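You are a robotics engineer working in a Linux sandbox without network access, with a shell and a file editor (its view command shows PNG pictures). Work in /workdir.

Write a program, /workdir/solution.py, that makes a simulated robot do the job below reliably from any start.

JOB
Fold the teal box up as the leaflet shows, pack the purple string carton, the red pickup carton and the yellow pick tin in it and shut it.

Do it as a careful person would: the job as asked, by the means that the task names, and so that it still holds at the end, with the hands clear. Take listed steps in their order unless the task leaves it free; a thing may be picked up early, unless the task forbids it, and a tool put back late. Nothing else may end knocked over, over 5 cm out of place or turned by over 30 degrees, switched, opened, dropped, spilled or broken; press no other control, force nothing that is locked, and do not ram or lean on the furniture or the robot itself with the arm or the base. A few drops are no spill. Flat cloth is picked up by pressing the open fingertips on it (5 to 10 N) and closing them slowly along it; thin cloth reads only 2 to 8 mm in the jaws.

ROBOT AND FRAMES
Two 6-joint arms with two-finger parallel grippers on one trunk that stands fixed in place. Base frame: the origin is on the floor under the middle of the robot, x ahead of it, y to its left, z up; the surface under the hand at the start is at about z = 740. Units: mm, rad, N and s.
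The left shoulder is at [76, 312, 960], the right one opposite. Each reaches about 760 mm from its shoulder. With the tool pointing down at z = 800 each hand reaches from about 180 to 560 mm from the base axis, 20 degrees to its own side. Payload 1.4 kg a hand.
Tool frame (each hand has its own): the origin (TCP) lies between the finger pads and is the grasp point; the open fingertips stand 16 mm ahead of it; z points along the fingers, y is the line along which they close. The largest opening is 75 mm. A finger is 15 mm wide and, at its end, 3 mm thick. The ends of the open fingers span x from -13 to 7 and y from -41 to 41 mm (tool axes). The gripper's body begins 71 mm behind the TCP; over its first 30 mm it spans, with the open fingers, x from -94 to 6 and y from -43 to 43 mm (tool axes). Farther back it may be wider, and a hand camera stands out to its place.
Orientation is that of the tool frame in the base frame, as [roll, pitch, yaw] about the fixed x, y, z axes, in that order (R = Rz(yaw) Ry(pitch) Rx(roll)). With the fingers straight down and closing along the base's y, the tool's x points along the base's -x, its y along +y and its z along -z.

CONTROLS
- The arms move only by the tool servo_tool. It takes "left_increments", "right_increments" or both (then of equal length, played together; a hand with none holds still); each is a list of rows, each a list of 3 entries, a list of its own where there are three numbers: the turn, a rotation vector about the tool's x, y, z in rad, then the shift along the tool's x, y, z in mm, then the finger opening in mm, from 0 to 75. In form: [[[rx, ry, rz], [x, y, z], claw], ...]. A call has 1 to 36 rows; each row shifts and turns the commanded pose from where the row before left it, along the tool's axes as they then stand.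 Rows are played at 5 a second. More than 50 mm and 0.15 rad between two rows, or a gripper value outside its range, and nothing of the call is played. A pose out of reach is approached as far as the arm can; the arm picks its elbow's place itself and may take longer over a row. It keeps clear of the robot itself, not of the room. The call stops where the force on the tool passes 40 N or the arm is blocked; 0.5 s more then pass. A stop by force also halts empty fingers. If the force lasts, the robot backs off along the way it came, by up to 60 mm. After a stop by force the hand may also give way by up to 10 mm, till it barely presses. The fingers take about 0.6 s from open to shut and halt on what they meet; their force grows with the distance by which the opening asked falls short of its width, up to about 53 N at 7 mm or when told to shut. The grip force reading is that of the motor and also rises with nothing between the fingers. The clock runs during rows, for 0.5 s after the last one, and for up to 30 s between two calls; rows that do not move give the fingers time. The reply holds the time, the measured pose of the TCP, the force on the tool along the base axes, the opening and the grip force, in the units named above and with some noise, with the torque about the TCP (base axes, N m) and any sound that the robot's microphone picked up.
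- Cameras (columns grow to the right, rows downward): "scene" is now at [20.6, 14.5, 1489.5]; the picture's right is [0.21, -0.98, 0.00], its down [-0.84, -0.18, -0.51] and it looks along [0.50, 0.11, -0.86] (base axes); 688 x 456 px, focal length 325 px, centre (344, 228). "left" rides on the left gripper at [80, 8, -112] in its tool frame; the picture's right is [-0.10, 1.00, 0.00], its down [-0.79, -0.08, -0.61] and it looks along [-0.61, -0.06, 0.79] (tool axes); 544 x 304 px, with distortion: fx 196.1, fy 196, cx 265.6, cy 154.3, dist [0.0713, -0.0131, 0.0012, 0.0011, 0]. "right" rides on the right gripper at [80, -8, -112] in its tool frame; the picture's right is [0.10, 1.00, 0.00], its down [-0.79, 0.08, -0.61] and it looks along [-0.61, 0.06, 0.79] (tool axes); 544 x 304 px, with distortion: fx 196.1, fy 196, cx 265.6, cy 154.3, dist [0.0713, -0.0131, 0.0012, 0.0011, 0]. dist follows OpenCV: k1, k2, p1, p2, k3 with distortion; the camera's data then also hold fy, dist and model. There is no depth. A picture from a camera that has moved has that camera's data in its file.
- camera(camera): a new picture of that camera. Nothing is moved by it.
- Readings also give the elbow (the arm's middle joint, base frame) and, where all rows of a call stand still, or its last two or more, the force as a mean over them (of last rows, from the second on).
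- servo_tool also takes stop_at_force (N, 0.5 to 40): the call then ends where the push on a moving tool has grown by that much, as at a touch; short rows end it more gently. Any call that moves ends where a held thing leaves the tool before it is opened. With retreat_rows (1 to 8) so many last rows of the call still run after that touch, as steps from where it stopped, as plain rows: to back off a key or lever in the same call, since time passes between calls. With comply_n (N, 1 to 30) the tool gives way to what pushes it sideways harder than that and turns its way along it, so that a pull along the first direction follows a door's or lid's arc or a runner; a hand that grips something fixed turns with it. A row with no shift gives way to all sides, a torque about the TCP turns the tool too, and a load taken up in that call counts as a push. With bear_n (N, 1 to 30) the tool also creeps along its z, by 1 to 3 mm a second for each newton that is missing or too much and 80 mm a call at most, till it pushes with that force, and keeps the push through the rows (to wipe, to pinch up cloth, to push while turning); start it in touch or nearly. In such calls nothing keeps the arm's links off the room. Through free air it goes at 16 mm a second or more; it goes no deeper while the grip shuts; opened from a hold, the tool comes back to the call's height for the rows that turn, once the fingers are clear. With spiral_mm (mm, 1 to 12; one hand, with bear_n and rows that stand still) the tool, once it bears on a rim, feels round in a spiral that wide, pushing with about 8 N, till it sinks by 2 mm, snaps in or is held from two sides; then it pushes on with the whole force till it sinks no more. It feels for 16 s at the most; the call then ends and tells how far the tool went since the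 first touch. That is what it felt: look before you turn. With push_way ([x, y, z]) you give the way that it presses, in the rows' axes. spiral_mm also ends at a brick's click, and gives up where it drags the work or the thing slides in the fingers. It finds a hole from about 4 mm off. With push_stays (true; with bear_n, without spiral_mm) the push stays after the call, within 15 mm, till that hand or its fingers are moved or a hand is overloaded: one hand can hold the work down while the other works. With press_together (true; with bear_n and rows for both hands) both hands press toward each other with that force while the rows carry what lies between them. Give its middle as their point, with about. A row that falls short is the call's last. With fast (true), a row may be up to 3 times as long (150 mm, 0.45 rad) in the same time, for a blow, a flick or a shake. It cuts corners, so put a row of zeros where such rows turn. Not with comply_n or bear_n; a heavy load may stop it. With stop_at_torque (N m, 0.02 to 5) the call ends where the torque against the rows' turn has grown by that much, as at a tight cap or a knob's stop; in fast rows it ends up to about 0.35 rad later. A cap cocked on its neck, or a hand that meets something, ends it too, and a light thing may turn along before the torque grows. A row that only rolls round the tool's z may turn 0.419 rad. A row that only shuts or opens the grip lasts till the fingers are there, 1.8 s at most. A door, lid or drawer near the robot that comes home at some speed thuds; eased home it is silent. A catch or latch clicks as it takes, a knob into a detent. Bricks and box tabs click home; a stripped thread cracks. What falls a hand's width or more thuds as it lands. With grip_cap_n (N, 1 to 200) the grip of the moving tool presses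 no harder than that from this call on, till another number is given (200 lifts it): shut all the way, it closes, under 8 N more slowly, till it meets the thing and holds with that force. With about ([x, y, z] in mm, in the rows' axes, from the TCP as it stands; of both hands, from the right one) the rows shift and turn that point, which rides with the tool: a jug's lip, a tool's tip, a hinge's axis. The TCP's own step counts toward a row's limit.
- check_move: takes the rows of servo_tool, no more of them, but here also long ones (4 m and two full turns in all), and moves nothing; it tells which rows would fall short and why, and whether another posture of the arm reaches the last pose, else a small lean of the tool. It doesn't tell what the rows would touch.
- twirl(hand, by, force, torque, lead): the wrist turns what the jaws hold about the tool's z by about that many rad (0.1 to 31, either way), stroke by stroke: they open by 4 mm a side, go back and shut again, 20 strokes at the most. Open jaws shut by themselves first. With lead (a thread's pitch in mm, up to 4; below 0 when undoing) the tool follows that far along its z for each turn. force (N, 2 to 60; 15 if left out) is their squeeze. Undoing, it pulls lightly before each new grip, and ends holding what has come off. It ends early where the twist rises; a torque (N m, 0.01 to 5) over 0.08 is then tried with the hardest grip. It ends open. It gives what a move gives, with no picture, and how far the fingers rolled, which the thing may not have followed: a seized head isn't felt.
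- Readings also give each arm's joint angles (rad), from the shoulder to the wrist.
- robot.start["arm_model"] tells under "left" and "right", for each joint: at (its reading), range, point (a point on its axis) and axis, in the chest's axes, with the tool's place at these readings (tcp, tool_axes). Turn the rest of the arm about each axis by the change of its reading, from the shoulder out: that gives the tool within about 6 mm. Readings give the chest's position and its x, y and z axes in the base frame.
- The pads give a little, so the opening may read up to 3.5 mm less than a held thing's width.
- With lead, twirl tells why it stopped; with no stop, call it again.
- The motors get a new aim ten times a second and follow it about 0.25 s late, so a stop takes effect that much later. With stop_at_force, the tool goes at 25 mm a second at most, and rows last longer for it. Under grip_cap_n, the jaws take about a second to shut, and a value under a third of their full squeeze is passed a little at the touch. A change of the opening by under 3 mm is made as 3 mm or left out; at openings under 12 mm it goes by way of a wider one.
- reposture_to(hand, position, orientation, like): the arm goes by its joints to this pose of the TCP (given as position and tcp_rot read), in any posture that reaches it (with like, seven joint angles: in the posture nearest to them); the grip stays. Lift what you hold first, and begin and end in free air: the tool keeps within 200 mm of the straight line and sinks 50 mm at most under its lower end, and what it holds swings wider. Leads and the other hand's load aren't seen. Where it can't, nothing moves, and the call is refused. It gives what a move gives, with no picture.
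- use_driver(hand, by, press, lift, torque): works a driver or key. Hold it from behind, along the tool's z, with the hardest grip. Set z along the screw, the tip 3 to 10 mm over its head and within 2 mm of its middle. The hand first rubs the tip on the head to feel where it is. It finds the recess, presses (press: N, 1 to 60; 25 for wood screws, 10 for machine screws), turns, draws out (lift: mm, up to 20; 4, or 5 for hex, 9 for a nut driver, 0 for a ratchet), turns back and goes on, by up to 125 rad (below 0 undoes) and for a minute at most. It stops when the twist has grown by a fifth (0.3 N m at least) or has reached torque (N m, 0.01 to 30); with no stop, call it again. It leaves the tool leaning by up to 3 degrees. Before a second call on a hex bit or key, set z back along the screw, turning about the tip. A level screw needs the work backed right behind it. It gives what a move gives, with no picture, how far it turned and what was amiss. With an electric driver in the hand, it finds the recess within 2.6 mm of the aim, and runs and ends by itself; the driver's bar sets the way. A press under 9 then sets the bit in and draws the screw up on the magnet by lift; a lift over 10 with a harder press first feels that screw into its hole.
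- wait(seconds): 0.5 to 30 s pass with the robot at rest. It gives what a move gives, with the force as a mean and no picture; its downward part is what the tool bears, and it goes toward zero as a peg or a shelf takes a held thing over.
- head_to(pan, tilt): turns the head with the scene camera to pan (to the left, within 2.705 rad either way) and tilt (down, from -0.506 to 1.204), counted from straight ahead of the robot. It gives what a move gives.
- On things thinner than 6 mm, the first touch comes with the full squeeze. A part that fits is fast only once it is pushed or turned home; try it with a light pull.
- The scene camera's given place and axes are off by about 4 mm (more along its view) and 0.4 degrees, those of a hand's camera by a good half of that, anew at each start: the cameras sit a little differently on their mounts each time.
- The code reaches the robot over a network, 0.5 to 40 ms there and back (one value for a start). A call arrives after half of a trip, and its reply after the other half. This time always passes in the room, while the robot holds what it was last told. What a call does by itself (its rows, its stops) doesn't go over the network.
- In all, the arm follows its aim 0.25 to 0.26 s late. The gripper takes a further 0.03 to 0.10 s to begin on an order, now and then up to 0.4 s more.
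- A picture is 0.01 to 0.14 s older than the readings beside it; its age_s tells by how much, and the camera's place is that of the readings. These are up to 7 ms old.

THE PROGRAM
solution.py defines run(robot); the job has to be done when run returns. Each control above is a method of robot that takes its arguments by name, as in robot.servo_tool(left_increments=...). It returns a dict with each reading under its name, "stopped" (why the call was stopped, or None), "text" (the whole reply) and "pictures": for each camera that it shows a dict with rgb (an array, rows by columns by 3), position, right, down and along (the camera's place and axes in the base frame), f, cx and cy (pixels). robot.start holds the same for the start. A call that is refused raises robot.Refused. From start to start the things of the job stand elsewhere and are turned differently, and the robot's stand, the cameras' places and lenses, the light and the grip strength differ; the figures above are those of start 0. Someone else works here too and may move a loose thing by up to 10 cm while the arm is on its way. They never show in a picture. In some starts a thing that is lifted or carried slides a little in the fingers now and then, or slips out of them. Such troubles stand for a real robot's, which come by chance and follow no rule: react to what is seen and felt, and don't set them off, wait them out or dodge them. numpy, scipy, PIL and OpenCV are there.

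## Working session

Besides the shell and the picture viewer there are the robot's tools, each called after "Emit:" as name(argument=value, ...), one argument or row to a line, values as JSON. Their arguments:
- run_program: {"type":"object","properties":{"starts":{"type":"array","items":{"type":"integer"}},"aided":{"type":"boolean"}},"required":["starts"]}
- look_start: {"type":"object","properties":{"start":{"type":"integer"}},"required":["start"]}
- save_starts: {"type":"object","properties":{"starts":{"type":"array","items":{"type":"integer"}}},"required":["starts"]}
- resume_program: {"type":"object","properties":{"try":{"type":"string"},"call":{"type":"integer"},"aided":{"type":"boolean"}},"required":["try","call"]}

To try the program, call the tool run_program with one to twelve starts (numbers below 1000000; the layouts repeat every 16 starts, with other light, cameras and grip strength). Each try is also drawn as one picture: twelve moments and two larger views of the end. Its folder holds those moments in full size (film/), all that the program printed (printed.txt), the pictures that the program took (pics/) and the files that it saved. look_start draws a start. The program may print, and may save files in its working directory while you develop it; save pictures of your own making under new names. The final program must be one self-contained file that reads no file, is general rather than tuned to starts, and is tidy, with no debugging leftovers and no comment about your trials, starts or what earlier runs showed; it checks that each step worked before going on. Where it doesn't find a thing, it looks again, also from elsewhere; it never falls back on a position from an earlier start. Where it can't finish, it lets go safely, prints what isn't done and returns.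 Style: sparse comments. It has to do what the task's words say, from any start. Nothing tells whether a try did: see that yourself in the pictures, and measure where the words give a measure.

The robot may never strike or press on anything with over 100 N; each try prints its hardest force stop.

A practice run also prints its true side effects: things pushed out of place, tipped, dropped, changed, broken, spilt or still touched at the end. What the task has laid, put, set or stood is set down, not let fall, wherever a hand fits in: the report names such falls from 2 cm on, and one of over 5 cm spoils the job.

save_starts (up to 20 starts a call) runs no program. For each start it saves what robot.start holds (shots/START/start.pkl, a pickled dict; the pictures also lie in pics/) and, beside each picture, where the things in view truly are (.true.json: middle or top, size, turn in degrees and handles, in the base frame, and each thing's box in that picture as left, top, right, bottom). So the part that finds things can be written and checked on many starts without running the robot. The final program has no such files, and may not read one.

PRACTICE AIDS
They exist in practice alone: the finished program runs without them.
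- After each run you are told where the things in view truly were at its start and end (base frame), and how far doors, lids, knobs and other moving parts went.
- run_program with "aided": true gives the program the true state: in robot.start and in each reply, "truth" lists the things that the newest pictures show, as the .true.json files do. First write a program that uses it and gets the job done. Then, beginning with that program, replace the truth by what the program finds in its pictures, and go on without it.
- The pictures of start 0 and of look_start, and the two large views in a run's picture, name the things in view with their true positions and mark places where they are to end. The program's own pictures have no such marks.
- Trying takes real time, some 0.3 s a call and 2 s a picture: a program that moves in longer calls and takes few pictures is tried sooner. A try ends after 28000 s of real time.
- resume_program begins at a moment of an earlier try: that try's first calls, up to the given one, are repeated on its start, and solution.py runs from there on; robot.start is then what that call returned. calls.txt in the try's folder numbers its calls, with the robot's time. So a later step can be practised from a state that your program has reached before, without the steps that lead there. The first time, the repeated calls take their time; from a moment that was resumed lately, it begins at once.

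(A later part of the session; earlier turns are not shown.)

```bash
cd /workdir; cat dev/a_kin.py; cat dev/x_base.py
```

```text
import cv2
import numpy as np
from scipy.ndimage import map_coordinates
from scipy.optimize import least_squares
from scipy.spatial.transform import Rotation

TABLE = 740.0
TIP = 16.0
OPEN = 75.0


def V(*a):
    return np.array(a, float)


def rot(v):
    return cv2.Rodrigues(np.asarray(v, float))[0]


def unrot(R):
    return Rotation.from_matrix(R).as_rotvec()


def Rx(deg):
    return rot([np.radians(deg), 0, 0])


def Ry(deg):
    return rot([0, np.radians(deg), 0])


def Rz(deg):
    return rot([0, 0, np.radians(deg)])


def unit(v):
    return np.asarray(v, float) / (np.linalg.norm(v) + 1e-12)


DOWN = np.diag([-1.0, 1.0, -1.0])


class Unfinished(Exception):
    pass


# ---------------------------------------------------------------- arms

class Arm:
    """Kinematics of one arm, and a model of how its true pose differs from its readings."""

    LIMITS = np.array([[-2.583, 3.019], [-1.536, 2.059], [0.035, 3.054], [-1.536, 1.536], [0.035, 3.107], [-2.059, 2.059]])
    # joint offsets (deg), shoulder turn (deg) and shift, camera shift and turn (deg), sag of the joints (deg)
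    PRIOR = V(0, 0, 0, 0, 0, 0, 0, -1, 0, 0, 0, 0, 0, 0, 0, 0, 0, 0, 0, .5, -.5, 2, 1.7, 0)
    SPREAD = V(1.2, 1.2, 1.2, 1.2, 1.6, 1.6, .5, .5, .5, 5, 5, 5, 1.6, 1.6, 2, .3, .3, .3, .01, .5, .5, .7, .7, .3)

    def __init__(self, name, start):
        self.name = name
        s = self.side = 1 if name == 'left' else -1
        self.points = np.array([[60, 300 * s, 919], [80, 300 * s, 960], [80, 300 * s, 1224], [20, 300 * s, 1469],
                                [20, 300 * s, 1543], [20, 300 * s, 1543]], float)
        self.axes = np.array([[0, 0, -s], [0, 1, 0], [0, 1, 0], [0, 1, 0], [-s, 0, 0], [0, 1, 0]], float)
        self.tcp0 = V(64, 133.7 * s, 1543)
        self.tool0 = np.array([[1, 0, 0], [0, 0, -s], [0, s, 0]], float)
        self.par = self.PRIOR.copy()
        self.update(start)
        self.aim = self.read
        self.grip = self.width
        c, C = camera_pose(start['pictures'][name])
        p, R = self.read
        self.mount = R.T @ (c - p), R.T @ C

    def update(self, reply):
        n = self.name
        self.read = V(*reply[n + '_position']), Rotation.from_euler('xyz', reply[n + '_tcp_rot']).as_matrix()
        self.width = reply[n + '_width']
        self.force = V(*reply[n + '_contact_force'])

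    def forward(self, q):
        R, t, points, axes = np.eye(3), np.zeros(3), [], []
        for point, axis, angle in zip(self.points, self.axes, q):
            points.append(R @ point + t)
            axes.append(R @ axis)
            Q = rot(axis * angle)
            t, R = t + R @ (point - Q @ point), R @ Q
        return R @ self.tcp0 + t, R @ self.tool0, np.array(points), np.array(axes)

    def joints(self, p, R):
        """Joint angles for a pose, and the margin left to the limits (negative: out of reach)."""
        s = self.side
        w = p - 166.3 * R[:, 2] - 44 * R[:, 0] - V(60, 300 * s, 960)
        a = np.arctan2(w[1], w[0])
        M = rot([0, 0, -a]) @ R @ self.tool0.T
        pitch = np.arctan2(-s * M[0, 1], -s * M[2, 1])
        r, z = np.hypot(w[0], w[1]) - 20 - 74 * np.sin(pitch), w[2] - 74 * np.cos(pitch)
        upper, fore, d = 264, np.hypot(60, 245), np.hypot(r, z)
        e = np.arccos(np.clip((d * d - upper ** 2 - fore ** 2) / (2 * upper * fore), -1, 1))
        q2 = np.arctan2(r, z) - np.arctan2(fore * np.sin(e), upper + fore * np.cos(e))
        q3 = e + np.arctan2(60, 245)
        q = V(-s * a, q2, q3, (pitch - q2 - q3 + np.pi) % (2 * np.pi) - np.pi,
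              np.arccos(np.clip(M[1, 1], -1, 1)), np.arctan2(-s * M[1, 0], s * M[1, 2]))
        return q, min((q - self.LIMITS[:, 0]).min(), (self.LIMITS[:, 1] - q).min(), (upper + fore - d) / 100)

    def posture(self, p, R):
        q = self.joints(p, R)[0]
        p0, R0, points, axes = self.forward(q)
        load = np.einsum('ij,ij->i', axes, np.cross(p0 - 60 * R0[:, 2] - points, [0, 0, -1])) / 400
        return q, load, p - p0

    def truly(self, posture, par):
        q, load, rest = posture
        p, R = self.forward(q + np.radians(par[:6] + par[18:] * load))[:2]
        Q, o = rot(np.radians(par[6:9])), self.points[0]
        return o + Q @ (p + rest - o) + par[9:12], Q @ R

    def true_of(self, p, R):
        return self.truly(self.posture(p, R), self.par)

    def read_of(self, p, R):
        a, A = p, R
        for _ in range(3):
            t, T = self.true_of(a, A)
            a, A = a + p - t, R @ T.T @ A
        return a, A

    def posture_of(self, picture):
        c, C = camera_pose(picture)
        R = C @ self.mount[1].T
        return self.posture(c - R @ self.mount[0], R)

    def eye(self, posture, par):
        p, R = self.truly(posture, par)
        return p + R @ (self.mount[0] + par[12:15]), R @ rot(np.radians(par[15:18])) @ self.mount[1]

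    @property
    def pose(self):
        return self.true_of(*self.read)

    @property
    def goal(self):
        return self.true_of(*self.aim)


def camera_pose(picture):
    u, _, vt = np.linalg.svd(np.array([picture['right'], picture['down'], picture['along']], float).T)
    return V(*picture['position']), u @ vt


def project(picture, pose, X):
    Y = (X - pose[0]) @ pose[1]
    z = np.maximum(Y[..., 2], 1e-3)
    x, y = Y[..., 0] / z, Y[..., 1] / z
    if 'dist' in picture:
        k1, k2, p1, p2, k3 = picture['dist']
        r2 = np.minimum(x * x + y * y, 3.5)
        g = 1 + r2 * (k1 + r2 * (k2 + r2 * k3))
        x, y = x * g + 2 * p1 * x * y + p2 * (r2 + 2 * x * x), y * g + p1 * (r2 + 2 * y * y) + 2 * p2 * x * y
    return np.stack([picture['f'] * x + picture['cx'], picture.get('fy', picture['f']) * y + picture['cy']], -1) - 0.5


# ---------------------------------------------------------------- the box

CARD = 3.2
# panel: parent, a point of its crease on the flat blank, the way it runs from there
CREASES = {
    'far': ('base', (101.5, 0), (1, 0)), 'near': ('base', (-101.5, 0), (-1, 0)),
    'far front ear': ('far', (101.5, 88.2), (0, 1)), 'near front ear': ('near', (-101.5, 88.2), (0, 1)),
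    'far back ear': ('far', (101.5, -88.2), (0, -1)), 'near back ear': ('near', (-101.5, -88.2), (0, -1)),
    'front': ('base', (0, 91.5), (0, 1)), 'top': ('front', (0, 144.6), (0, 1)), 'inner': ('top', (0, 151.4), (0, 1)),
    'back': ('base', (0, -91.5), (0, -1)), 'lid': ('back', (0, -144.9), (0, -1)), 'flap': ('lid', (0, -317), (0, -1)),
    'far wing': ('lid', (96.8, -230), (1, 0)), 'near wing': ('lid', (-96.8, -230), (-1, 0))}


class Box:
    """The blank: the pose of its base and the angles of its creases, in degrees."""

    def __init__(self, o, B, angles=None):
        self.o, self.B = o, B
        self.angles = dict(angles or dict.fromkeys(CREASES, 0.0))

    def but(self, angles=(), o=None, B=None):
        return Box(self.o if o is None else o, self.B if B is None else B, {**self.angles, **dict(angles)})

    def frame(self, panel):
        """Where the flat blank's coordinates of this panel are now."""
        if panel == 'base':
            return self.o, self.B
        parent, point, way = CREASES[panel]
        o, B = self.frame(parent)
        point, Q = V(*point, CARD / 2), rot(V(way[1], -way[0], 0) * np.radians(self.angles[panel]))
        return o + B @ (point - Q @ point), B @ Q

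    def point(self, panel, x, y, z=CARD / 2):
        o, B = self.frame(panel)
        return o + B @ V(x, y, z)
import pickle, json
np.set_printoptions(suppress=True, precision=1, linewidth=220)
LOG = open('log.txt', 'w')
def log(*a):
    print(*a, file=LOG); LOG.flush()
HALF=[(0,203),(37,203),(39,206),(71,206),(73,203),(96.1,203),(99.2,151),(101.5,145),(104.5,147.8),(143,147.8),(153.1,130),(153.1,91),(155,88),(155,-88),(153.1,-91),(153.1,-130),(143,-147.6),(104.5,-147.6),(98,-150),(113,-156.2),(128,-173),(142,-198),(142,-293),(97,-310.5),(92.6,-317),(80.8,-362),(0,-362)]
def flat_samples(ds=5):
    P=np.array(HALF+[(-x,y) for x,y in HALF[-2:0:-1]],float); X=[];N=[]
    for a,b in zip(P,np.roll(P,-1,0)):
        L=np.linalg.norm(b-a)
        if L<9: continue
        for t in np.linspace(3/L,1-3/L,max(2,int(L/ds))):
            X.append(a+(b-a)*t); d=(b-a)/L; N.append([-d[1],d[0]])
    return np.array(X),np.array(N)
def fit_flat(pic,o,B,pose,iters=((30,10),(20,6),(10,3),(5,1.5),(3,.7),(3,.5))):
    X,N=flat_samples(); f=pic['rgb'].astype(np.float32); T=(np.minimum(f[...,1],f[...,2]*1.15)-f[...,0])/(f.max(-1)+20); W=(f[...,0]-f[...,2])/(f.max(-1)+20)
    lin=cv2.GaussianBlur(f[...,0]-f[...,1]*.5,(0,0),.5)
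    X3=o+np.c_[X,np.full(len(X),3)]@B.T; N3=np.c_[N,0*N[:,0]]@B.T
    c,R=pose
    for rad,sc in iters:
        Xe=X3.copy(); Xe[:,2]-=3*(((c-X3)*N3).sum(1)>0)
        u=project(pic,(c,R),Xe); D3=np.cross(N3,[0,0,1]); d=project(pic,(c,R),Xe+D3)-u; n=np.c_[-d[:,1],d[:,0]]; n/=np.linalg.norm(n,axis=1)[:,None]+1e-9
        n*=np.sign(((project(pic,(c,R),Xe+N3)-u)*n).sum(1))[:,None]
        s=np.arange(-rad-3,rad+3.1,.5); pts=u[:,None]+s[None,:,None]*n[:,None]
        g=lambda im: map_coordinates(im,[pts[...,1],pts[...,0]],order=1,cval=np.nan)
        t=g(T); w=g(W); l=g(lin)
        ok=(t[:,:-12]>.2)&(w[:,12:]>.15); gr=np.nan_to_num(l[:,7:-5]-l[:,5:-7])*ok
        k=(gr*np.exp(-(s[6:-6]/rad)**2/2)).argmax(1); k=np.clip(k,1,gr.shape[1]-2); r=np.arange(len(k))
        good=(gr[r,k]>8)&(((Xe-c)@R)[:,2]>30)
        a_,b_,c_=gr[r,k-1],gr[r,k],gr[r,k+1]; off=s[6:-6][k]+.5*np.clip(.5*(a_-c_)/(a_-2*b_+c_-1e-6),-1,1)
        m=u+off[:,None]*n
        if good.sum()<25: return None
        res=lambda x: ((project(pic,(c+x[:3],rot(x[3:]/200)@R),Xe[good])-m[good])*n[good]).sum(1)
        sol=least_squares(lambda x: np.r_[res(x),x*.02],np.zeros(6),loss='cauchy',f_scale=sc); x=sol.x
        e=res(x); c,R=c+x[:3],rot(x[3:]/200)@R
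    cov=np.linalg.inv(sol.jac.T@sol.jac)*.25
    return (c,R),np.linalg.cholesky(np.linalg.inv(cov+np.eye(6)*.09)).T,good.sum(),np.median(abs(e))

class Bot:
    def __init__(s, robot, resume=None):
        s.r = robot; s.last = robot.start; s.shots = []
        s.states = {}
        if resume:
            S = pickle.load(open('/workdir/runs/%s/states.pkl' % resume, 'rb')); k = min(S, key=lambda c: abs(c - robot.start['clock']))
            s.L, s.R = Arm.__new__(Arm), Arm.__new__(Arm)
            s.L.__dict__, s.R.__dict__, s.truth = pickle.loads(S[k]); s.fresh = set()
            return
        s.L, s.R = Arm('left', robot.start), Arm('right', robot.start)
        s.truth = {}; s.see(robot.start)
    def see(s, r):
        s.fresh = set()
        for t in r.get('truth', []): s.truth[t['name']] = t; s.fresh.add(t['name'])
    def frame(s):
        t = s.truth['teal box']; return V(t['centre'][0], t['centre'][1], 740), Rz(t['yaw'] - 180)
    def state(s):
        b = s.truth['teal box']
        return ' '.join('%s=%.1f%s' % (''.join(w[0] for w in k[9:].split()), t['now'], '' if k in s.fresh else '?') for k, t in sorted(s.truth.items()) if 'now' in t and abs(t['now']) > 0.6) + ' box %s %s tilt %s' % (b['centre'], b['yaw'], b['tilt'])
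    def shot(s, cam, tag=''):
        r = s.r.camera(camera=cam); s.see(r)
        s.shots.append(dict(cam=cam, tag=tag, pic=r['pictures'][cam], truth=r.get('truth'), arms={a.name: (a.pose, a.width) for a in (s.L, s.R)}))
        log('   [%d %s %s]' % (len(s.shots) - 1, cam, tag), s.state())
        return r['pictures'][cam]
    def save(s):
        pickle.dump(s.shots, open('shots.pkl', 'wb'))
        pickle.dump(s.states, open('states.pkl', 'wb'))
    def take(s, r):
        s.last = r
        for a in (s.L, s.R): a.update(r)
    def go(s, *moves, step=30, turn=0.12, rest=0, quiet=False, **kw):
        """moves: (arm, p, R, grip) or (arm, [(p, R, grip), ...])"""
        paths = {m[0]: (m[1] if len(m) == 2 else [m[1:]]) for m in moves}
        K = max(len(p) for p in paths.values()); rows = {a: [] for a in paths}; cur = {a: (*a.goal, a.grip) for a in paths}; aim = {a: a.aim for a in paths}
        for k in range(K):
            tg = {a: p[min(k, len(p) - 1)] for a, p in paths.items()}
            n = max(max(1, np.ceil(np.linalg.norm(tg[a][0] - cur[a][0]) / step - .01), np.ceil(np.linalg.norm(unrot(cur[a][1].T @ tg[a][1])) / turn - .01)) for a in paths)
            for a in paths:
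                (p0, R0, g0), (p1, R1, g1) = cur[a], tg[a]; w = unrot(R0.T @ R1)
                for t in np.arange(1, n + 1) / n:
                    p, R = a.read_of(p0 + (p1 - p0) * t, R0 @ rot(w * t))
                    m = a.joints(p, R)[1]
                    if m < 0: log('!! unreachable', a.name, p, m, a.joints(p, R)[0]); raise Unfinished
                    q, Q = aim[a]; rows[a].append([unrot(Q.T @ R).tolist(), (Q.T @ (p - q)).tolist(), float(g0 + (g1 - g0) * t)]); aim[a] = p, R
                cur[a] = tg[a]
        for a in paths: rows[a] += [[[0, 0, 0], [0, 0, 0], float(cur[a][2])]] * rest; a.aim = aim[a]; a.grip = cur[a][2]
        N = len(next(iter(rows.values())))
        for i in range(0, N, 36):
            s.take(s.r.servo_tool(**{a.name + '_increments': v[i:i + 36] for a, v in rows.items()}, **kw))
            if s.last['stopped'] or 'hand out of reach' in s.last['text']: break
        o, B = s.frame()
        extra = [l for l in s.last['text'].split('\n') if not l.startswith(('left_', 'right_', 'chest', 'head', 'clock', 'left joints', 'right joints', 'stops so far'))]
        for a in paths:
            p, R = a.pose
            if not quiet or s.last['stopped'] or extra: log('%.0f' % s.last['clock'], a.name, 'tip', B.T @ (p + TIP * R[:, 2] - o), 'err', B.T @ (a.read[0] - a.aim[0]), 'rot', np.degrees(B.T @ unrot(a.read[1] @ a.aim[1].T)), 'F', B.T @ a.force, 'w', a.width, (s.last['stopped'] or '')[:90], str(extra or '')[:200])
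            if s.last['stopped'] or 'hand out of reach' in s.last['text']: a.aim = a.read
        if 'hand out of reach' in s.last['text']: raise Unfinished
        s.states[s.last['clock']] = pickle.dumps((s.L.__dict__, s.R.__dict__, s.truth))
        return s.last
    def ok(s, a, path):
        rows = []; q, Q = a.aim
        for p, R, g in path:
            p, R = a.read_of(p, R)
            if a.joints(p, R)[1] < .02: return False
            rows.append([unrot(Q.T @ R).tolist(), (Q.T @ (p - q)).tolist(), float(g)]); q, Q = p, R
        t = s.r.check_move(**{a.name + '_increments': rows})['text']
        return 'fall short' not in t
    def calibrate(s, n=7):
        o, B = s.frame(); rng = np.random.default_rng(3)
        for a in (s.R, s.L):
            D = []
            while len(D) < n:
                p = o + B @ V(rng.uniform(-80, 100), rng.uniform(-200, 120), rng.uniform(90, 170))
                az = np.degrees(np.arctan2(p[1] - 300 * a.side, p[0] - 60))
                R = Rz(az) @ Ry(rng.uniform(-35, 15)) @ Rx(rng.uniform(-25, 25)) @ Rz(rng.uniform(-100, 100)) @ DOWN
                p0, R0 = a.goal; w = unrot(R0.T @ R)
                if min(a.joints(p0 + (p - p0) * t, R0 @ rot(w * t))[1] for t in np.linspace(.1, 1, 10)) < .12: continue
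                X = o + np.c_[flat_samples()[0], np.zeros(len(flat_samples()[0]))] @ B.T
                u = project(s.r.start['pictures'][a.name], (p + R @ a.mount[0], R @ a.mount[1]), X)
                if ((u[:, 0] > 0) & (u[:, 0] < 544) & (u[:, 1] > 0) & (u[:, 1] < 170)).sum() < 130: continue
                s.go((a, p, R, 0), rest=3, quiet=True, step=45)
                pic = s.shot(a.name); po = a.posture_of(pic)
                F = fit_flat(pic, o, B, a.eye(po, a.par))
                if F is None: continue
                D.append((po, F))
                def res(x):
                    par = a.PRIOR + x * a.SPREAD; r = []
                    for po, ((c, C), L, _, _) in D:
                        e, E = a.eye(po, par); r.append(L @ np.r_[e - c, 200 * unrot(E @ C.T)])
                    return np.r_[np.concatenate(r), x]
                sol = least_squares(res, (a.par - a.PRIOR) / a.SPREAD); a.par = a.PRIOR + sol.x * a.SPREAD
            log(a.name, 'cal rms', np.sqrt(np.mean(sol.fun[:-24] ** 2)), [int(d[1][2]) for d in D], a.par)
            p, R = a.goal
            s.go((a, [(p + V(0, 0, 60), R, 0), (V(280, 400 * a.side, 950), DOWN, 0)]), quiet=True, step=45)
        log('PAR', json.dumps({a.name: a.par.round(3).tolist() for a in (s.L, s.R)}))

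def run(robot):
    b = Bot(robot, RESUME)
    try: main(b, robot)
    except Unfinished as e: log('UNFINISHED', e)
    finally: b.save()

def at(x, y, z, Q, w=0, f=0):
    o, B = FR; Q = B @ Q; return (o + B @ V(x, y, z) - Q @ V(0, f * w / 2, TIP), Q, w)
def setframe(b):
    global FR
    FR = b.frame()
def prep(b, robot):
    o, B = b.frame()
    b.go((b.R, V(280, -400, 950), DOWN, 0), (b.L, V(280, 400, 950), DOWN, 0), quiet=True)
    b.take(robot.head_to(pan=np.arctan2(o[1], o[0]), tilt=1.05))
    b.calibrate(8); setframe(b)
def nudge(b, a, pose, n=2, mask=V(1, 1, 1), **kw):
    """reach a true pose, correcting for the joints' friction"""
    b.go((a, *pose), rest=1, quiet=True, **kw)
    for _ in range(n):
        p, R = a.pose; g, G = a.goal; e = (pose[0] + TIP * pose[1][:, 2] - p - TIP * R[:, 2]) * mask
        if np.linalg.norm(e) < .7: break
        b.go((a, g + e, G, pose[2]), rest=1, quiet=True)
def tipof(a, f):
    o, B = FR; p, R = a.pose; return B.T @ (p + R @ V(0, f * a.width / 2, TIP) - o)
def shift(b, a, d, g=None, **kw):
    p, R = a.goal; return b.go((a, p + FR[1] @ d, R, a.grip if g is None else g), **kw)
def land(b, a, f, step=1.5, n=12):
    z = [tipof(a, f)[2]]
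    for k in range(n):
        shift(b, a, V(0, 0, -step), rest=1, quiet=True); z.append(tipof(a, f)[2])
        log('    land', tipof(a, f), 'cmd err', FR[1].T @ (a.read[0] - a.aim[0]), 'F', FR[1].T @ a.force)
        if z[-1] < 2.5 and z[-2] - z[-1] < .4: break
def tool(z, y):
    z = unit(z); y = unit(np.asarray(y, float) - z * np.dot(y, z)); return np.c_[np.cross(y, z), y, z]
def direction(az, el):
    return V(np.cos(np.radians(az)) * np.cos(np.radians(el)), np.sin(np.radians(az)) * np.cos(np.radians(el)), -np.sin(np.radians(el)))
def body_gap(a, p, Q, g=75):
    P = a.forward(a.joints(p, Q)[0])[2]
    Y = np.vstack([P[3], P[4], p + np.array([[-44, 0, -125], [80, 8 * a.side, -112], [-44, 25, -80], [-44, -25, -80], [-20, g / 2 + 8, -40], [-20, -g / 2 - 8, -40], [0, g / 2, 5], [0, -g / 2, 5]]) @ Q.T])
    Y[:, 1] = abs(Y[:, 1]); d = np.maximum(V(-100, -1, 758) - Y, Y - V(166, 437, 867))
    d1 = np.linalg.norm(np.maximum(d, 0), axis=1) + np.minimum(d.max(1), 0)
    d2 = np.hypot(np.hypot(Y[:, 0] - 60, Y[:, 1] - 300), np.maximum(0, Y[:, 2] - 978)) - 60
    return (np.minimum(d1, d2) - V(23, 37, 16, 26, 26, 26, -5, -5, 0, 0)).min()
def margin(a, p, Q, g=75):
    return min(a.joints(p, Q)[1], body_gap(a, p, Q, g) / 100)
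NAMES = {'far': 'left side', 'near': 'right side', 'far front ear': 'left front ear', 'near front ear': 'right front ear', 'far back ear': 'left back ear', 'near back ear': 'right back ear', 'front': 'front wall', 'top': 'wall top', 'inner': 'inner wall', 'back': 'back wall', 'lid': 'lid', 'flap': 'lid flap', 'far wing': 'left lid wing', 'near wing': 'right lid wing'}
MID = {'base': (0, 0), 'far': (128.2, 0), 'near': (-128.2, 0), 'far front ear': (128.8, 118), 'near front ear': (-128.8, 118), 'far back ear': (128.8, -118), 'near back ear': (-128.8, -118), 'front': (0, 118), 'top': (0, 148), 'inner': (0, 177.5), 'back': (0, -118.2), 'lid': (0, -231), 'flap': (0, -339.5), 'far wing': (119.3, -234), 'near wing': (-119.3, -234)}
def true_box(truth, fresh=None):
    ang = {k: truth.get('teal box ' + n, {}).get('now', 0.) for k, n in NAMES.items()}
    m = Box(V(0, 0, 0), np.eye(3), ang); A = []; P = []
    for k in MID:
        n = 'teal box' if k == 'base' else 'teal box ' + NAMES[k]; c = k; ok = n in truth and (fresh is None or n in fresh)
        while c != 'base':
            ok &= fresh is None or 'teal box ' + NAMES[c] in fresh; c = CREASES[c][0]
        if ok and 'wing' not in k: A.append(m.point(k, *MID[k])); P.append(truth[n]['centre'])
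    A, P = np.array(A).reshape(-1, 3), np.array(P).reshape(-1, 3); t = truth['teal box']
    if len(A) >= 4 and t['tilt'] > 0:
        B = Rotation.align_vectors(P - P.mean(0), A - A.mean(0))[0].as_matrix(); return Box(P.mean(0) - B @ A.mean(0), B, ang)
    return Box(V(*t['centre'][:2], TABLE), Rz(t['yaw'] - 180), ang)
def tip(p, Q, w=0, f=0):
    return p - Q @ V(0, f * w / 2, TIP), Q, w
def grip(box, panel, r, h=0, lean=0, w=0, camera=None, f=0, off=0):
    """tool pose with the tips r from the crease, h along it, in the panel's plane, pointing at the crease"""
    _, pt, way = CREASES[panel]; o, B = box.frame(panel); u = V(*way, 0); al = np.abs(V(way[1], way[0], 0))
    Q = tool(B @ (-u * np.cos(np.radians(lean)) + al * np.sin(np.radians(lean))), B[:, 2])
    if Q[:, 0] @ camera < 0: Q = Q @ Rz(180)
    f = f * np.sign(Q[:, 1] @ B[:, 2])
    return tip(o + B @ (V(*pt, CARD / 2 + off) + u * r + al * h), Q, w, f)
def worst(a, path):
    return min(margin(a, *p) for p in path)
def carried(a, box):
    p, Q = a.goal; rel = box.B.T @ (p - box.o), box.B.T @ Q
    return lambda m, lift=0: (m.o + m.B @ rel[0] + V(0, 0, lift), m.B @ rel[1], 0)
def where(a, box, panel):
    o, B = box.frame(panel); p, Q = a.pose; return B.T @ (p + TIP * Q[:, 2] - o), np.degrees(np.arcsin(B[:, 2] @ Q[:, 2]))
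def now(b, cam='scene', tag=''):
    b.shot(cam, tag); return true_box(b.truth, b.fresh)
def dense(path, n=3):
    return [path[0]] + [(a[0] + (c[0] - a[0]) * t, a[1] @ rot(unrot(a[1].T @ c[1]) * t), c[2]) for a, c in zip(path, path[1:]) for t in np.arange(1, n + 1) / n]
def pinch(box, panel, angle, r, h, lean, cam, length=53.5, inside=22):
    """approach and closing paths that take a panel and leave it at this angle"""
    m = np.radians(angle - box.angles[panel]); bent = box.but({panel: angle})
    under = max(length * np.sin(m), 0) + 12; wide = min(OPEN, under + inside)
    def pose(back, t):
        p, Q, w = grip(bent, panel, r, h, lean, wide * t, cam, off=(wide / 2 - under) * t); return p - back * Q[:, 2], Q, w
    return [pose(60, 1), pose(0, 1)], [pose(0, t) for t in (.8, .6, .4, .2, 0)]
def ear_path(box, side, end, lean, top=162, rho=36, d=18):
    out = 50 * np.cos(np.radians(box.angles[side]))
    o, B = box.but({side: 90}).frame(side); sx = 1 if side == 'far' else -1
    U, W, N = B @ V(sx, 0, 0), B @ V(0, end, 0), B[:, 2]; hinge = o + B @ V(sx * 153.1, end * 88.2, CARD / 2)
    z = -U * np.cos(np.radians(lean)) + W * np.sin(np.radians(lean)); Q = tool(z, N)
    if Q[:, 0] @ W > 0: Q = Q @ Rz(180)
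    f = np.sign(Q[:, 1] @ N)
    def pose(e, up=0, more=0, out=0):
        c, s = np.cos(np.radians(e)), np.sin(np.radians(e))
        v, n = rho * c + 1.6 * s + 7 + d * np.tan(np.radians(lean)), rho * s - 1.6 * c - 6.5 * np.clip((100 - e) / 20, 0, 1)
        w = max(n + 1.6 + np.clip((110 - e) / 3, 0, 14), 14) + more
        return tip(hinge + W * v + N * (n + more * .7 - out) + U * (up - d), Q, w, f)
    return [pose(0, 50, 0, out + 12), pose(0, 0, 0, out + 12)], [pose(e) for e in np.linspace(0, top, 14)], [pose(top, 0, 20), pose(top, 45, 45)]
def ear_turn(box, side, end, upright=85, top=160, rho=35, d=16):
    name = side + (' front ear' if end > 0 else ' back ear'); sx = 1 if side == 'far' else -1
    def pose(e, w=0, up=0, a=upright):
        o, B = box.but({side: a, name: e}).frame(name); Q = tool(B @ V(-sx, 0, 0), B[:, 2])
        if Q[:, 0] @ B[:, 1] * end * sx < 0: Q = Q @ Rz(180)
        return tip(o + B @ V(sx * (153.1 - d + up), end * (88.2 + rho), CARD / 2), Q, w)
    e = box.angles[name]
    return [pose(e, 50, 40), pose(e, 50), pose(e)], [pose(a) for a in np.linspace(e, top, 12)], [pose(top - 25), pose(top - 50), pose(90, 0), pose(90, 40), pose(90, 40, 35)]
```

```bash
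cd /workdir; cat dev/e12.py; cat dev/e11.py; cat dev/e10.py; cat dev/off.py; cat mk.sh; cat dev/sheet.py
```

```text
RESUME = '028_start1'
def main(b, robot):
    setframe(b); L, R = b.L, b.R
    box = now(b); t = where(L, box, 'inner')[0]; log(t); r = t[1] - 151.4; h = t[0]; cam = V(-1, 0, 0)
    m = box.but(o=V(400, -215, TABLE), B=np.eye(3)); hold = carried(L, box)
    b.go((L, [hold(box, 14), hold(m, 14), hold(m, 5)]), rest=1, step=12); box = now(b); setframe(b)
    def wall(fw, rest): return box.but({'front': fw, 'top': rest * .3, 'inner': rest * .7})
    def down(P, dz): return [(p - V(0, 0, dz), Q, w) for p, Q, w in P]
    P = [grip(wall(0, a), 'inner', r, h, 0, 0, cam) for a in range(45, 90, 5)]; P = [p for p in P if margin(L, *p) > .06]; log(len(P))
    b.go((L, down(P, 14)), rest=3); now(b, 'left', 'bent')
    p, Q, w = P[0]
    b.go((L, [P[0], (p, Q, 35), (p - 50 * Q[:, 2], Q, 35), (p - 50 * Q[:, 2] + V(0, 220, 90), Q, 35)]), rest=0); box = now(b, 'left', 'let go'); setframe(b)
    lean, h = 20, 0
    for phi in range(55, 90, 3):
        over, shut = pinch(box, 'inner', phi - box.angles['top'] - box.angles['front'], 20, h, lean, cam, 52)
        if worst(R, dense([(*R.goal, 75)] + over + shut)) > .08: break
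    else: raise Unfinished('no grip')
    log('phi', phi)
    b.go((R, over), rest=1); b.shot('right', 'over')
    b.go((R, shut), rest=4); box = now(b, 'left', 'pinched'); t = where(R, box, 'inner')[0]; log(t); r = t[1] - 151.4; h = t[0]
    box = box.but(o=V(*box.o[:2], TABLE), B=Rz(np.degrees(unrot(box.B))[2]))
    b.go((R, down([grip(wall(0, a), 'inner', r, h, lean, 0, cam) for a in np.linspace(phi, 142, 8)], 10)), rest=8); now(b, 'left', 'prebent')
    for fw in (30, 60, 85):
        b.go((R, down([grip(wall(f, 142 + (72 - 142) * f / 85), 'inner', r, h, lean, 0, cam) for f in np.linspace(fw - 25, fw, 3)], 18)), rest=2); now(b, 'left', 'fw %d' % fw)
RESUME = '025_start1'
def main(b, robot):
    setframe(b); L, R = b.L, b.R
    def slide(x, y):
        box = now(b); hold = carried(L, box); m = box.but(o=V(x, y, TABLE), B=np.eye(3))
        b.go((L, [hold(box, 6), hold(m, 6), hold(m, -14)]), rest=1, step=12)
    b.go((R, V(330, -330, 930), DOWN, 0), quiet=True)
    slide(388, -230)
    for side, end in (('near', 1), ('far', 1), ('far', -1), ('near', -1)):
        box = now(b); name = side + (' front ear' if end > 0 else ' back ear')
        P = ear_turn(box, side, end); via = [(V(350, box.o[1] - 30, 880), DOWN, 50)]
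        mg = worst(R, dense([(*R.goal, 75)] + via + P[0] + P[1] + P[2])); ok = b.ok(R, via + P[0] + P[1] + P[2]); log(name, mg, ok)
        if not (mg > .03 and ok): raise Unfinished('no way')
        b.go((R, via + P[0][:2]), rest=1, step=45, turn=.145); b.shot('right', name)
        b.go((R, P[0][2:]), rest=3); b.shot('right', 'pinched')
        b.go((R, P[1]), rest=8, turn=.145); b.shot('right', 'over')
        b.go((R, P[2]), rest=0, turn=.145); b.shot('right', 'left')
    b.go((R, V(330, -330, 930), DOWN, 0), quiet=True); b.shot('scene')
RESUME = '021_start1'
def main(b, robot):
    setframe(b); L, R = b.L, b.R; cam = V(0, -1, 0)
    def pose(panel, a, w=0, dz=0, r=20, h=-20, lean=15):
        p, Q, w = grip(m.but({panel: a}), panel, r, h, lean, w, cam); return p + V(0, 0, dz), Q, w
    m = now(b, 'right')
    b.go((R, [pose('far', 85, 0)]), rest=3, quiet=True)
    b.go((R, [pose('far', a, 0, -6) for a in np.linspace(80, 137, 8)]), rest=5, quiet=True)
    b.go((R, [pose('far', a) for a in np.linspace(137, 85, 6)] + [pose('far', 85, 60), pose('far', 85, 60, r=100)]), rest=1, quiet=True)
    box = now(b, 'right', 'far done'); hold = carried(L, box)
    def rolled(psi, xc, **ang):
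        return box.but(ang, V(xc + 142, box.o[1], TABLE) + Ry(psi) @ V(-142, 0, 0), Ry(psi))
    park = V(330, box.o[1] - 120, 960), Rz(90) @ DOWN, 75
    b.go((R, [park]), (L, [hold(rolled(0, 420), 8), hold(rolled(15, 425), 5)]), rest=2, step=12); box = now(b, 'scene', 'rolled'); hold = carried(L, box)
    psi0 = -np.degrees(np.arcsin(box.B[2, 0])); log(box.o, np.degrees(unrot(box.B))); lean = 25; h = -20
    for phi in range(40, 80, 3):
        over, shut = pinch(box, 'near', phi - psi0, 17, h, lean, cam)
        if worst(R, dense([(*R.goal, 75)] + over + shut)) > .08: break
    else: raise Unfinished('no grip')
    log('phi', phi)
    b.go((R, over[:1]), rest=2); b.shot('right', 'before')
    b.go((R, over), rest=1); b.shot('right', 'over')
    b.go((R, shut), rest=4)
    m = now(b, 'scene', 'pinched'); log(where(R, m, 'near')); r = -where(R, m, 'near')[0][0] - 101.5
    if not 1.5 < R.width < 7: raise Unfinished('missed')
    S = [rolled(psi0 * (1 - t), 425 - 20 * t, near=phi + (90 - phi) * t - psi0 * (1 - t)) for t in np.linspace(.1, 1, 10)]
    P = [grip(m, 'near', r, h, lean, camera=cam) for m in S]; log('margin', worst(R, P))
    b.go((L, [hold(m) for m in S]), (R, P), rest=2); m = now(b, 'scene', 'down'); log(where(R, m, 'near')); m = S[-1]
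    b.go((R, [pose('near', a, 0, -6, r, h, lean) for a in np.linspace(90, 137, 8)]), rest=5); b.shot('right', 'over')
    b.go((R, [pose('near', a, 0, 0, r, h, lean) for a in np.linspace(137, 85, 6)] + [pose('near', 85, 60, 0, r, h, lean), pose('near', 85, 60, 0, 100, h, lean)]), rest=1, quiet=True)
    b.shot('right', 'near done'); b.shot('scene'); b.shot('left')
import sys,os,pickle,re; os.chdir('/tmp')
exec(open('/workdir/dev/a_kin.py').read()+open('/workdir/dev/x_base.py').read())
st=pickle.load(open('/workdir/shots/1/start.pkl','rb')); R=Arm('right',st); L=Arm('left',st)
cd /workdir; cat dev/a_kin.py dev/x_base.py dev/$1.py > solution.py; python3 -c "import solution"
import sys,pickle,cv2,numpy as np
run=sys.argv[1]; S=pickle.load(open(f'/workdir/runs/{run}/shots.pkl','rb'))
idx=[int(i) for i in sys.argv[2].split(',')] if ',' in sys.argv[2] or ':' not in sys.argv[2] else list(range(len(S)))[slice(*[int(x) if x else None for x in sys.argv[2].split(':')])]
cols=int(sys.argv[3]) if len(sys.argv)>3 else 2; sc=float(sys.argv[4]) if len(sys.argv)>4 else 1
T=[]
for i in idx:
    im=S[i]['pic']['rgb'][...,::-1].copy(); w=int(544*sc); h=int(304*sc)
    if S[i]['cam']=='scene': im=im[36:420]
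    im=cv2.resize(im,(w,h),interpolation=cv2.INTER_CUBIC if sc>=1 else cv2.INTER_AREA); cv2.putText(im,f"{i} {S[i]['tag']}",(4,14),0,.5,(0,255,255),1); T.append(im)
while len(T)%cols: T.append(0*T[0])
cv2.imwrite('/workdir/pics/sheet.png',np.vstack([np.hstack(T[i:i+cols]) for i in range(0,len(T),cols)]))
```

```bash
cd /workdir; sed -i "s/box = now(b, 'left', 'let go')/box = now(b, 'scene', 'let go')/" dev/e12.py; sed -i "s/box = now(b, 'left', 'pinched')/box = now(b, 'scene', 'pinched')/; s/now(b, 'left', 'prebent')/now(b, 'scene', 'prebent')/; s/now(b, 'left', 'fw %d' % fw)/now(b, 'scene', 'fw %d' % fw)/" dev/e12.py; sh mk.sh e12; cat runs/032_start1/log.txt
```

```text
   [0 scene ] fw=1.0 iw=33.7 lbe=82.9 lfe=81.1 llw=1.3? ls=74.9 rbe=86.7 rfe=86.3 rs=71.5 wt=9.0 box [389.0, -237.0, 742.0] 180.0 tilt 0
[ 12.2 176.8   1.4]
236 left tip [ 19.6 192.1  23.8] err [ 2.4 -8.  12.2] rot [-2.3 -0.9 -0.8] F [0.1 0.2 2.3] w 2.2  
   [1 scene ] fw=3.5 iw=32.1 lbe=82.9 lfe=81.1 llw=1.3? ls=74.9 rbe=86.7 rfe=86.2 rs=71.5 wt=8.6 box [393.0, -216.0, 741.0] 179.0 tilt 0
9
239 left tip [ 21.4 142.6  32.7] err [ 8.7 -9.4 17.6] rot [-3.1 -2.4 -0.9] F [-3.4  4.3  2.5] w 2.2  
   [2 left bent] iw=69.3 lbe=82.9 lfe=81.1 llw=1.3? ls=74.9 rbe=86.7 rfe=86.2 rs=71.4 wt=12.0 box [398.0, -228.0, 745.0] 178.0 tilt 2
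244 left tip [ -5.  434.1 144.8] err [-0.5 -2.4 -1.6] rot [-0.1  0.2  0.4] F [-8.2 -3.9  0.4] w 35.0  
   [3 left let go] iw=69.3? lbe=82.9 lfe=81.0 llw=1.3 ls=74.9 rbe=86.6 rfe=86.2 rs=71.4 wt=12.0? box [394.0, -224.0, 741.0] 176.0 tilt 0
phi 58
247 right tip [  1.8 161.7  28.9] err [1.8 4.1 6.3] rot [ 0.5 -0.5 -0. ] F [1.9 6.1 0. ] w 34.1  
   [4 right over] fw=-0.9 iw=24.4 lbe=82.8 lfe=81.0 llw=1.3? ls=74.9 rbe=86.6 rfe=86.2 rs=71.4 wt=-2.0 box [394.0, -224.0, 742.0] 176.0 tilt 0
249 right tip [  2.1 162.7  21.5] err [2.  0.8 1.5] rot [ 0.4 -0.4  0.1] F [-0.7 -3.1  0.6] w 0.0  
   [5 left pinched] fw=-0.9 iw=25.2 lbe=82.8 lfe=81.0 llw=1.3? ls=74.9 rbe=86.6 rfe=86.2 rs=71.4 wt=-1.5 box [394.0, -224.0, 742.0] 176.0 tilt 0
[  2.1 170.   16.5]
254 right tip [  0.7 137.2   8.6] err [-1.3  2.3  1. ] rot [ 0.3  0.6 -0.1] F [-0.4  1.   0.8] w 0.0  
   [6 left prebent] iw=25.3 lbe=82.8 lfe=81.0 llw=1.3? ls=74.9 rbe=86.6 rfe=86.2 rs=71.3 wt=-1.4 box [395.0, -225.0, 741.0] 176.0 tilt 0
256 right tip [  0.5 125.8  22. ] err [-0.5  0.3 -4.2] rot [-0.3  0.2 -0.2] F [ 0.8  1.  -1.5] w 0.0  
   [7 left fw 30] iw=25.3 lbe=82.8 lfe=81.0 llw=1.3? ls=74.9 rbe=86.6 rfe=86.2 rs=71.3 wt=-1.4 box [396.0, -226.0, 741.0] 176.0 tilt 0
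257 right tip [  0.3 103.9  42.6] err [ 0.3  0.3 -2.3] rot [-0.2  0.2 -0.2] F [ 0.7  0.2 -2.2] w 0.0  
   [8 left fw 60] iw=25.3 lbe=82.8 lfe=81.0 llw=1.3? ls=74.9 rbe=86.6 rfe=86.2 rs=71.3 wt=-1.4 box [396.0, -226.0, 741.0] 176.0 tilt 0
259 right tip [ 0.9 80.  50.4] err [0.9 1.1 0.3] rot [-0.2 -0.4 -0.2] F [0.4 0.2 1.3] w 0.0  
   [9 left fw 85] iw=25.3 lbe=82.8 lfe=81.0 llw=1.3? ls=74.9 rbe=86.6 rfe=86.2 rs=71.3 wt=-1.4 box [396.0, -226.0, 741.0] 176.0 tilt 0
```

Emit:
resume_program(
  try="028_start1",
  call=139,
  aided=true,
)

```text
start 1: the program ran to its end; ended at 259 s after 19 calls; force stops 0; side effects: none; picture: runs/033_start1/film.png
truly, at the start (base frame, mm): teal box middle [424.0, -125.0, 741.0], turned -177.0 degrees; purple string carton middle [483.0, 184.0, 750.0], turned -95.0 degrees; teal box inside top [424.0, -127.0, 743.0], turned -177.0 degrees; red pickup carton middle [396.0, 186.0, 753.0], turned -102.0 degrees; yellow pick tin middle [656.0, 148.0, 749.0], turned -2.0 degrees; teal box right side middle [296.0, -132.0, 741.0], turned to -0.0 degrees (shut 90.0, open 0.0); teal box right front ear middle [290.0, -14.0, 741.0], turned to -0.0 degrees (shut 90.0, open 0.0); teal box right back ear middle [302.0, -249.0, 741.0], turned to 0.0 degrees (shut 90.0, open 0.0); teal box front wall middle [418.0, -7.0, 741.0], turned to -0.0 degrees (shut 90.0, open 0.0); teal box wall top middle [416.0, 23.0, 741.0], turned to -0.0 degrees (shut 90.0, open 0.0); teal box inner wall middle [415.0, 52.0, 741.0], turned to -0.0 degrees (shut 90.0, open 0.0); teal box back wall middle [430.0, -243.0, 741.0], turned to -0.0 degrees (shut 90.0, open 0.0); caddy middle [500.0, 440.0, 756.0], turned -90.0 degrees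; teal box right lid wing middle [318.0, -366.0, 741.0], turned to 0.0 degrees (shut 90.0, open 0.0); teal box left side middle [552.0, -118.0, 741.0], turned to 0.0 degrees (shut 90.0, open 0.0); teal box left front ear middle [546.0, -1.0, 741.0], turned to -0.0 degrees (shut 90.0, open 0.0)
truly, at the end (base frame, mm): teal box middle [392.0, -227.0, 741.0], turned 176.0 degrees; purple string carton middle [483.0, 184.0, 750.0], turned -95.0 degrees; teal box inside top [392.0, -229.0, 743.0], turned 176.0 degrees; red pickup carton middle [396.0, 186.0, 753.0], turned -102.0 degrees; yellow pick tin middle [656.0, 148.0, 749.0], turned -2.0 degrees; teal box front wall middle [401.0, -109.0, 742.0], turned to 0.2 degrees (shut 90.0, open 0.0); teal box right front ear middle [317.0, -131.0, 776.0], turned to 86.2 degrees (shut 90.0, open 0.0); teal box left front ear middle [479.0, -140.0, 775.0], turned to 81.0 degrees (shut 90.0, open 0.0); teal box wall top middle [403.0, -79.0, 742.0], turned to -1.4 degrees (shut 90.0, open 0.0); teal box inner wall middle [405.0, -52.0, 752.0], turned to 25.2 degrees (shut 90.0, open 0.0); teal box right side middle [283.0, -219.0, 767.0], turned to 71.4 degrees (shut 90.0, open 0.0); teal box left side middle [500.0, -235.0, 767.0], turned to 74.9 degrees (shut 90.0, open 0.0); teal box right back ear middle [304.0, -310.0, 776.0], turned to 86.6 degrees (shut 90.0, open 0.0); teal box left back ear middle [465.0, -325.0, 775.0], turned to 82.8 degrees (shut 90.0, open 0.0); teal box back wall middle [383.0, -345.0, 741.0], turned to 0.0 degrees (shut 90.0, open 0.0); caddy middle [500.0, 440.0, 756.0], turned -90.0 degrees
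truly, parts that move: teal box right side turns from 90 (shut) to 0 (open) degrees: -0 at the start, -0 to 71.5 on the way, 71.4 at the end; teal box right front ear turns from 90 (shut) to 0 (open) degrees: -0 at the start, -0 to 86.3 on the way, 86.2 at the end; teal box right back ear turns from 90 (shut) to 0 (open) degrees: 0 at the start, 0 to 86.7 on the way, 86.6 at the end; teal box front wall turns from 90 (shut) to 0 (open) degrees: -0 at the start, -1 to 2.8 on the way, 0.2 at the end; teal box wall top turns from 90 (shut) to 0 (open) degrees: -0 at the start, -2.4 to 12 on the way, -1.4 at the end; teal box inner wall turns from 90 (shut) to 0 (open) degrees: -0 at the start, -0 to 69.2 on the way, 25.2 at the end; teal box back wall turns from 90 (shut) to 0 (open) degrees: -0 at the start, -0 to 0.2 on the way, 0 at the end; teal box right lid wing turns from 90 (shut) to 0 (open) degrees: 0 at the start, 0 to 0.2 on the way, 0.2 at the end
```

```bash
cd /workdir; r=$(ls runs | tail -1); cat runs/$r/log.txt; python3 dev/sheet.py $r 0: 3 1
```

```text
   [0 scene ] fw=1.0 iw=33.7 lbe=82.9 lfe=81.1 llw=1.3? ls=74.9 rbe=86.7 rfe=86.3 rs=71.5 wt=9.0 box [389.0, -237.0, 742.0] 180.0 tilt 0
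[ 12.2 176.8   1.4]
236 left tip [ 19.  192.5  23.2] err [ 1.8 -7.6 11.6] rot [-2.3 -0.9 -1.1] F [-0.6  0.5  1.9] w 2.2  
   [1 scene ] fw=2.8 iw=32.7 lbe=82.9 lfe=81.1 llw=1.3? ls=74.9 rbe=86.7 rfe=86.2 rs=71.5 wt=8.6 box [392.0, -216.0, 741.0] 179.0 tilt 0
9
239 left tip [ 21.4 141.6  33.5] err [  8.8 -10.5  18.2] rot [-2.9 -1.9 -0.9] F [-3.4  4.3  2.3] w 2.2  
   [2 left bent] iw=69.2 lbe=82.9 lfe=81.1 llw=1.3? ls=74.9 rbe=86.7 rfe=86.2 rs=71.4 wt=12.0 box [397.0, -229.0, 746.0] 178.0 tilt 2
243 left tip [ -4.7 434.2 145. ] err [-0.1 -3.3 -1.4] rot [ 0.1  0.1 -0. ] F [-2.5 -2.2  0.2] w 35.0  
   [3 scene let go] iw=69.2? lbe=82.8 lfe=81.0 llw=1.3 ls=74.9 rbe=86.6 rfe=86.2 rs=71.4 wt=12.0? box [391.0, -224.0, 742.0] 176.0 tilt 0
phi 58
247 right tip [  1.6 160.4  27.2] err [1.6 2.6 4.5] rot [ 0.6 -0.1  0. ] F [-0.6  1.1  2.1] w 34.1  
   [4 right over] fw=-1.0 iw=21.8 lbe=82.8 lfe=81.0 llw=1.3? ls=74.9 rbe=86.6 rfe=86.2 rs=71.4 wt=-2.4 box [392.0, -226.0, 742.0] 176.0 tilt 0
249 right tip [  0.9 164.1  21. ] err [2.1 0.3 0.8] rot [ 0.  -0.1 -0.3] F [-0.6 -0.5  1.2] w 0.0  
   [5 scene pinched] fw=-0.9 iw=25.1 lbe=82.8 lfe=81.0 llw=1.3? ls=74.9 rbe=86.6? rfe=86.2 rs=71.4 wt=-1.3 box [392.0, -226.0, 742.0] 176.0 tilt 0
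[  0.9 171.1  15.5]
254 right tip [  0.9 136.5  10.2] err [-0.   2.5  2. ] rot [ 0.2  0.  -0.1] F [0.6 0.8 2.1] w 0.0  
   [6 scene prebent] iw=25.2 lbe=82.8 lfe=81.0 llw=1.3? ls=74.9 rbe=86.6 rfe=86.2 rs=71.4 wt=-1.4 box [392.0, -227.0, 741.0] 176.0 tilt 0
256 right tip [ -1.4 124.7  22.5] err [-2.2  0.  -4.4] rot [-0.3  0.3 -0.1] F [-1.3  0.6 -0.4] w 0.0  
   [7 scene fw 30] iw=25.2 lbe=82.8 lfe=81.0 llw=1.3? ls=74.9 rbe=86.6 rfe=86.2 rs=71.4 wt=-1.4 box [392.0, -227.0, 741.0] 176.0 tilt 0
257 right tip [  1.3 102.2  43.1] err [ 0.5  0.5 -2.2] rot [-0.3  0.1 -0.1] F [-0.6 -0.4 -1.6] w 0.0  
   [8 scene fw 60] iw=25.2 lbe=82.8 lfe=81.0 llw=1.3? ls=74.9 rbe=86.6 rfe=86.2 rs=71.4 wt=-1.4 box [392.0, -227.0, 741.0] 176.0 tilt 0
259 right tip [ 0.9 78.5 50.1] err [ 0.1  1.5 -0.4] rot [-0.2 -0.4 -0. ] F [-1.7  1.7  0.9] w 0.0  
   [9 scene fw 85] iw=25.2 lbe=82.8 lfe=81.0 llw=1.3? ls=74.9 rbe=86.6 rfe=86.2 rs=71.4 wt=-1.4 box [392.0, -227.0, 741.0] 176.0 tilt 0
```

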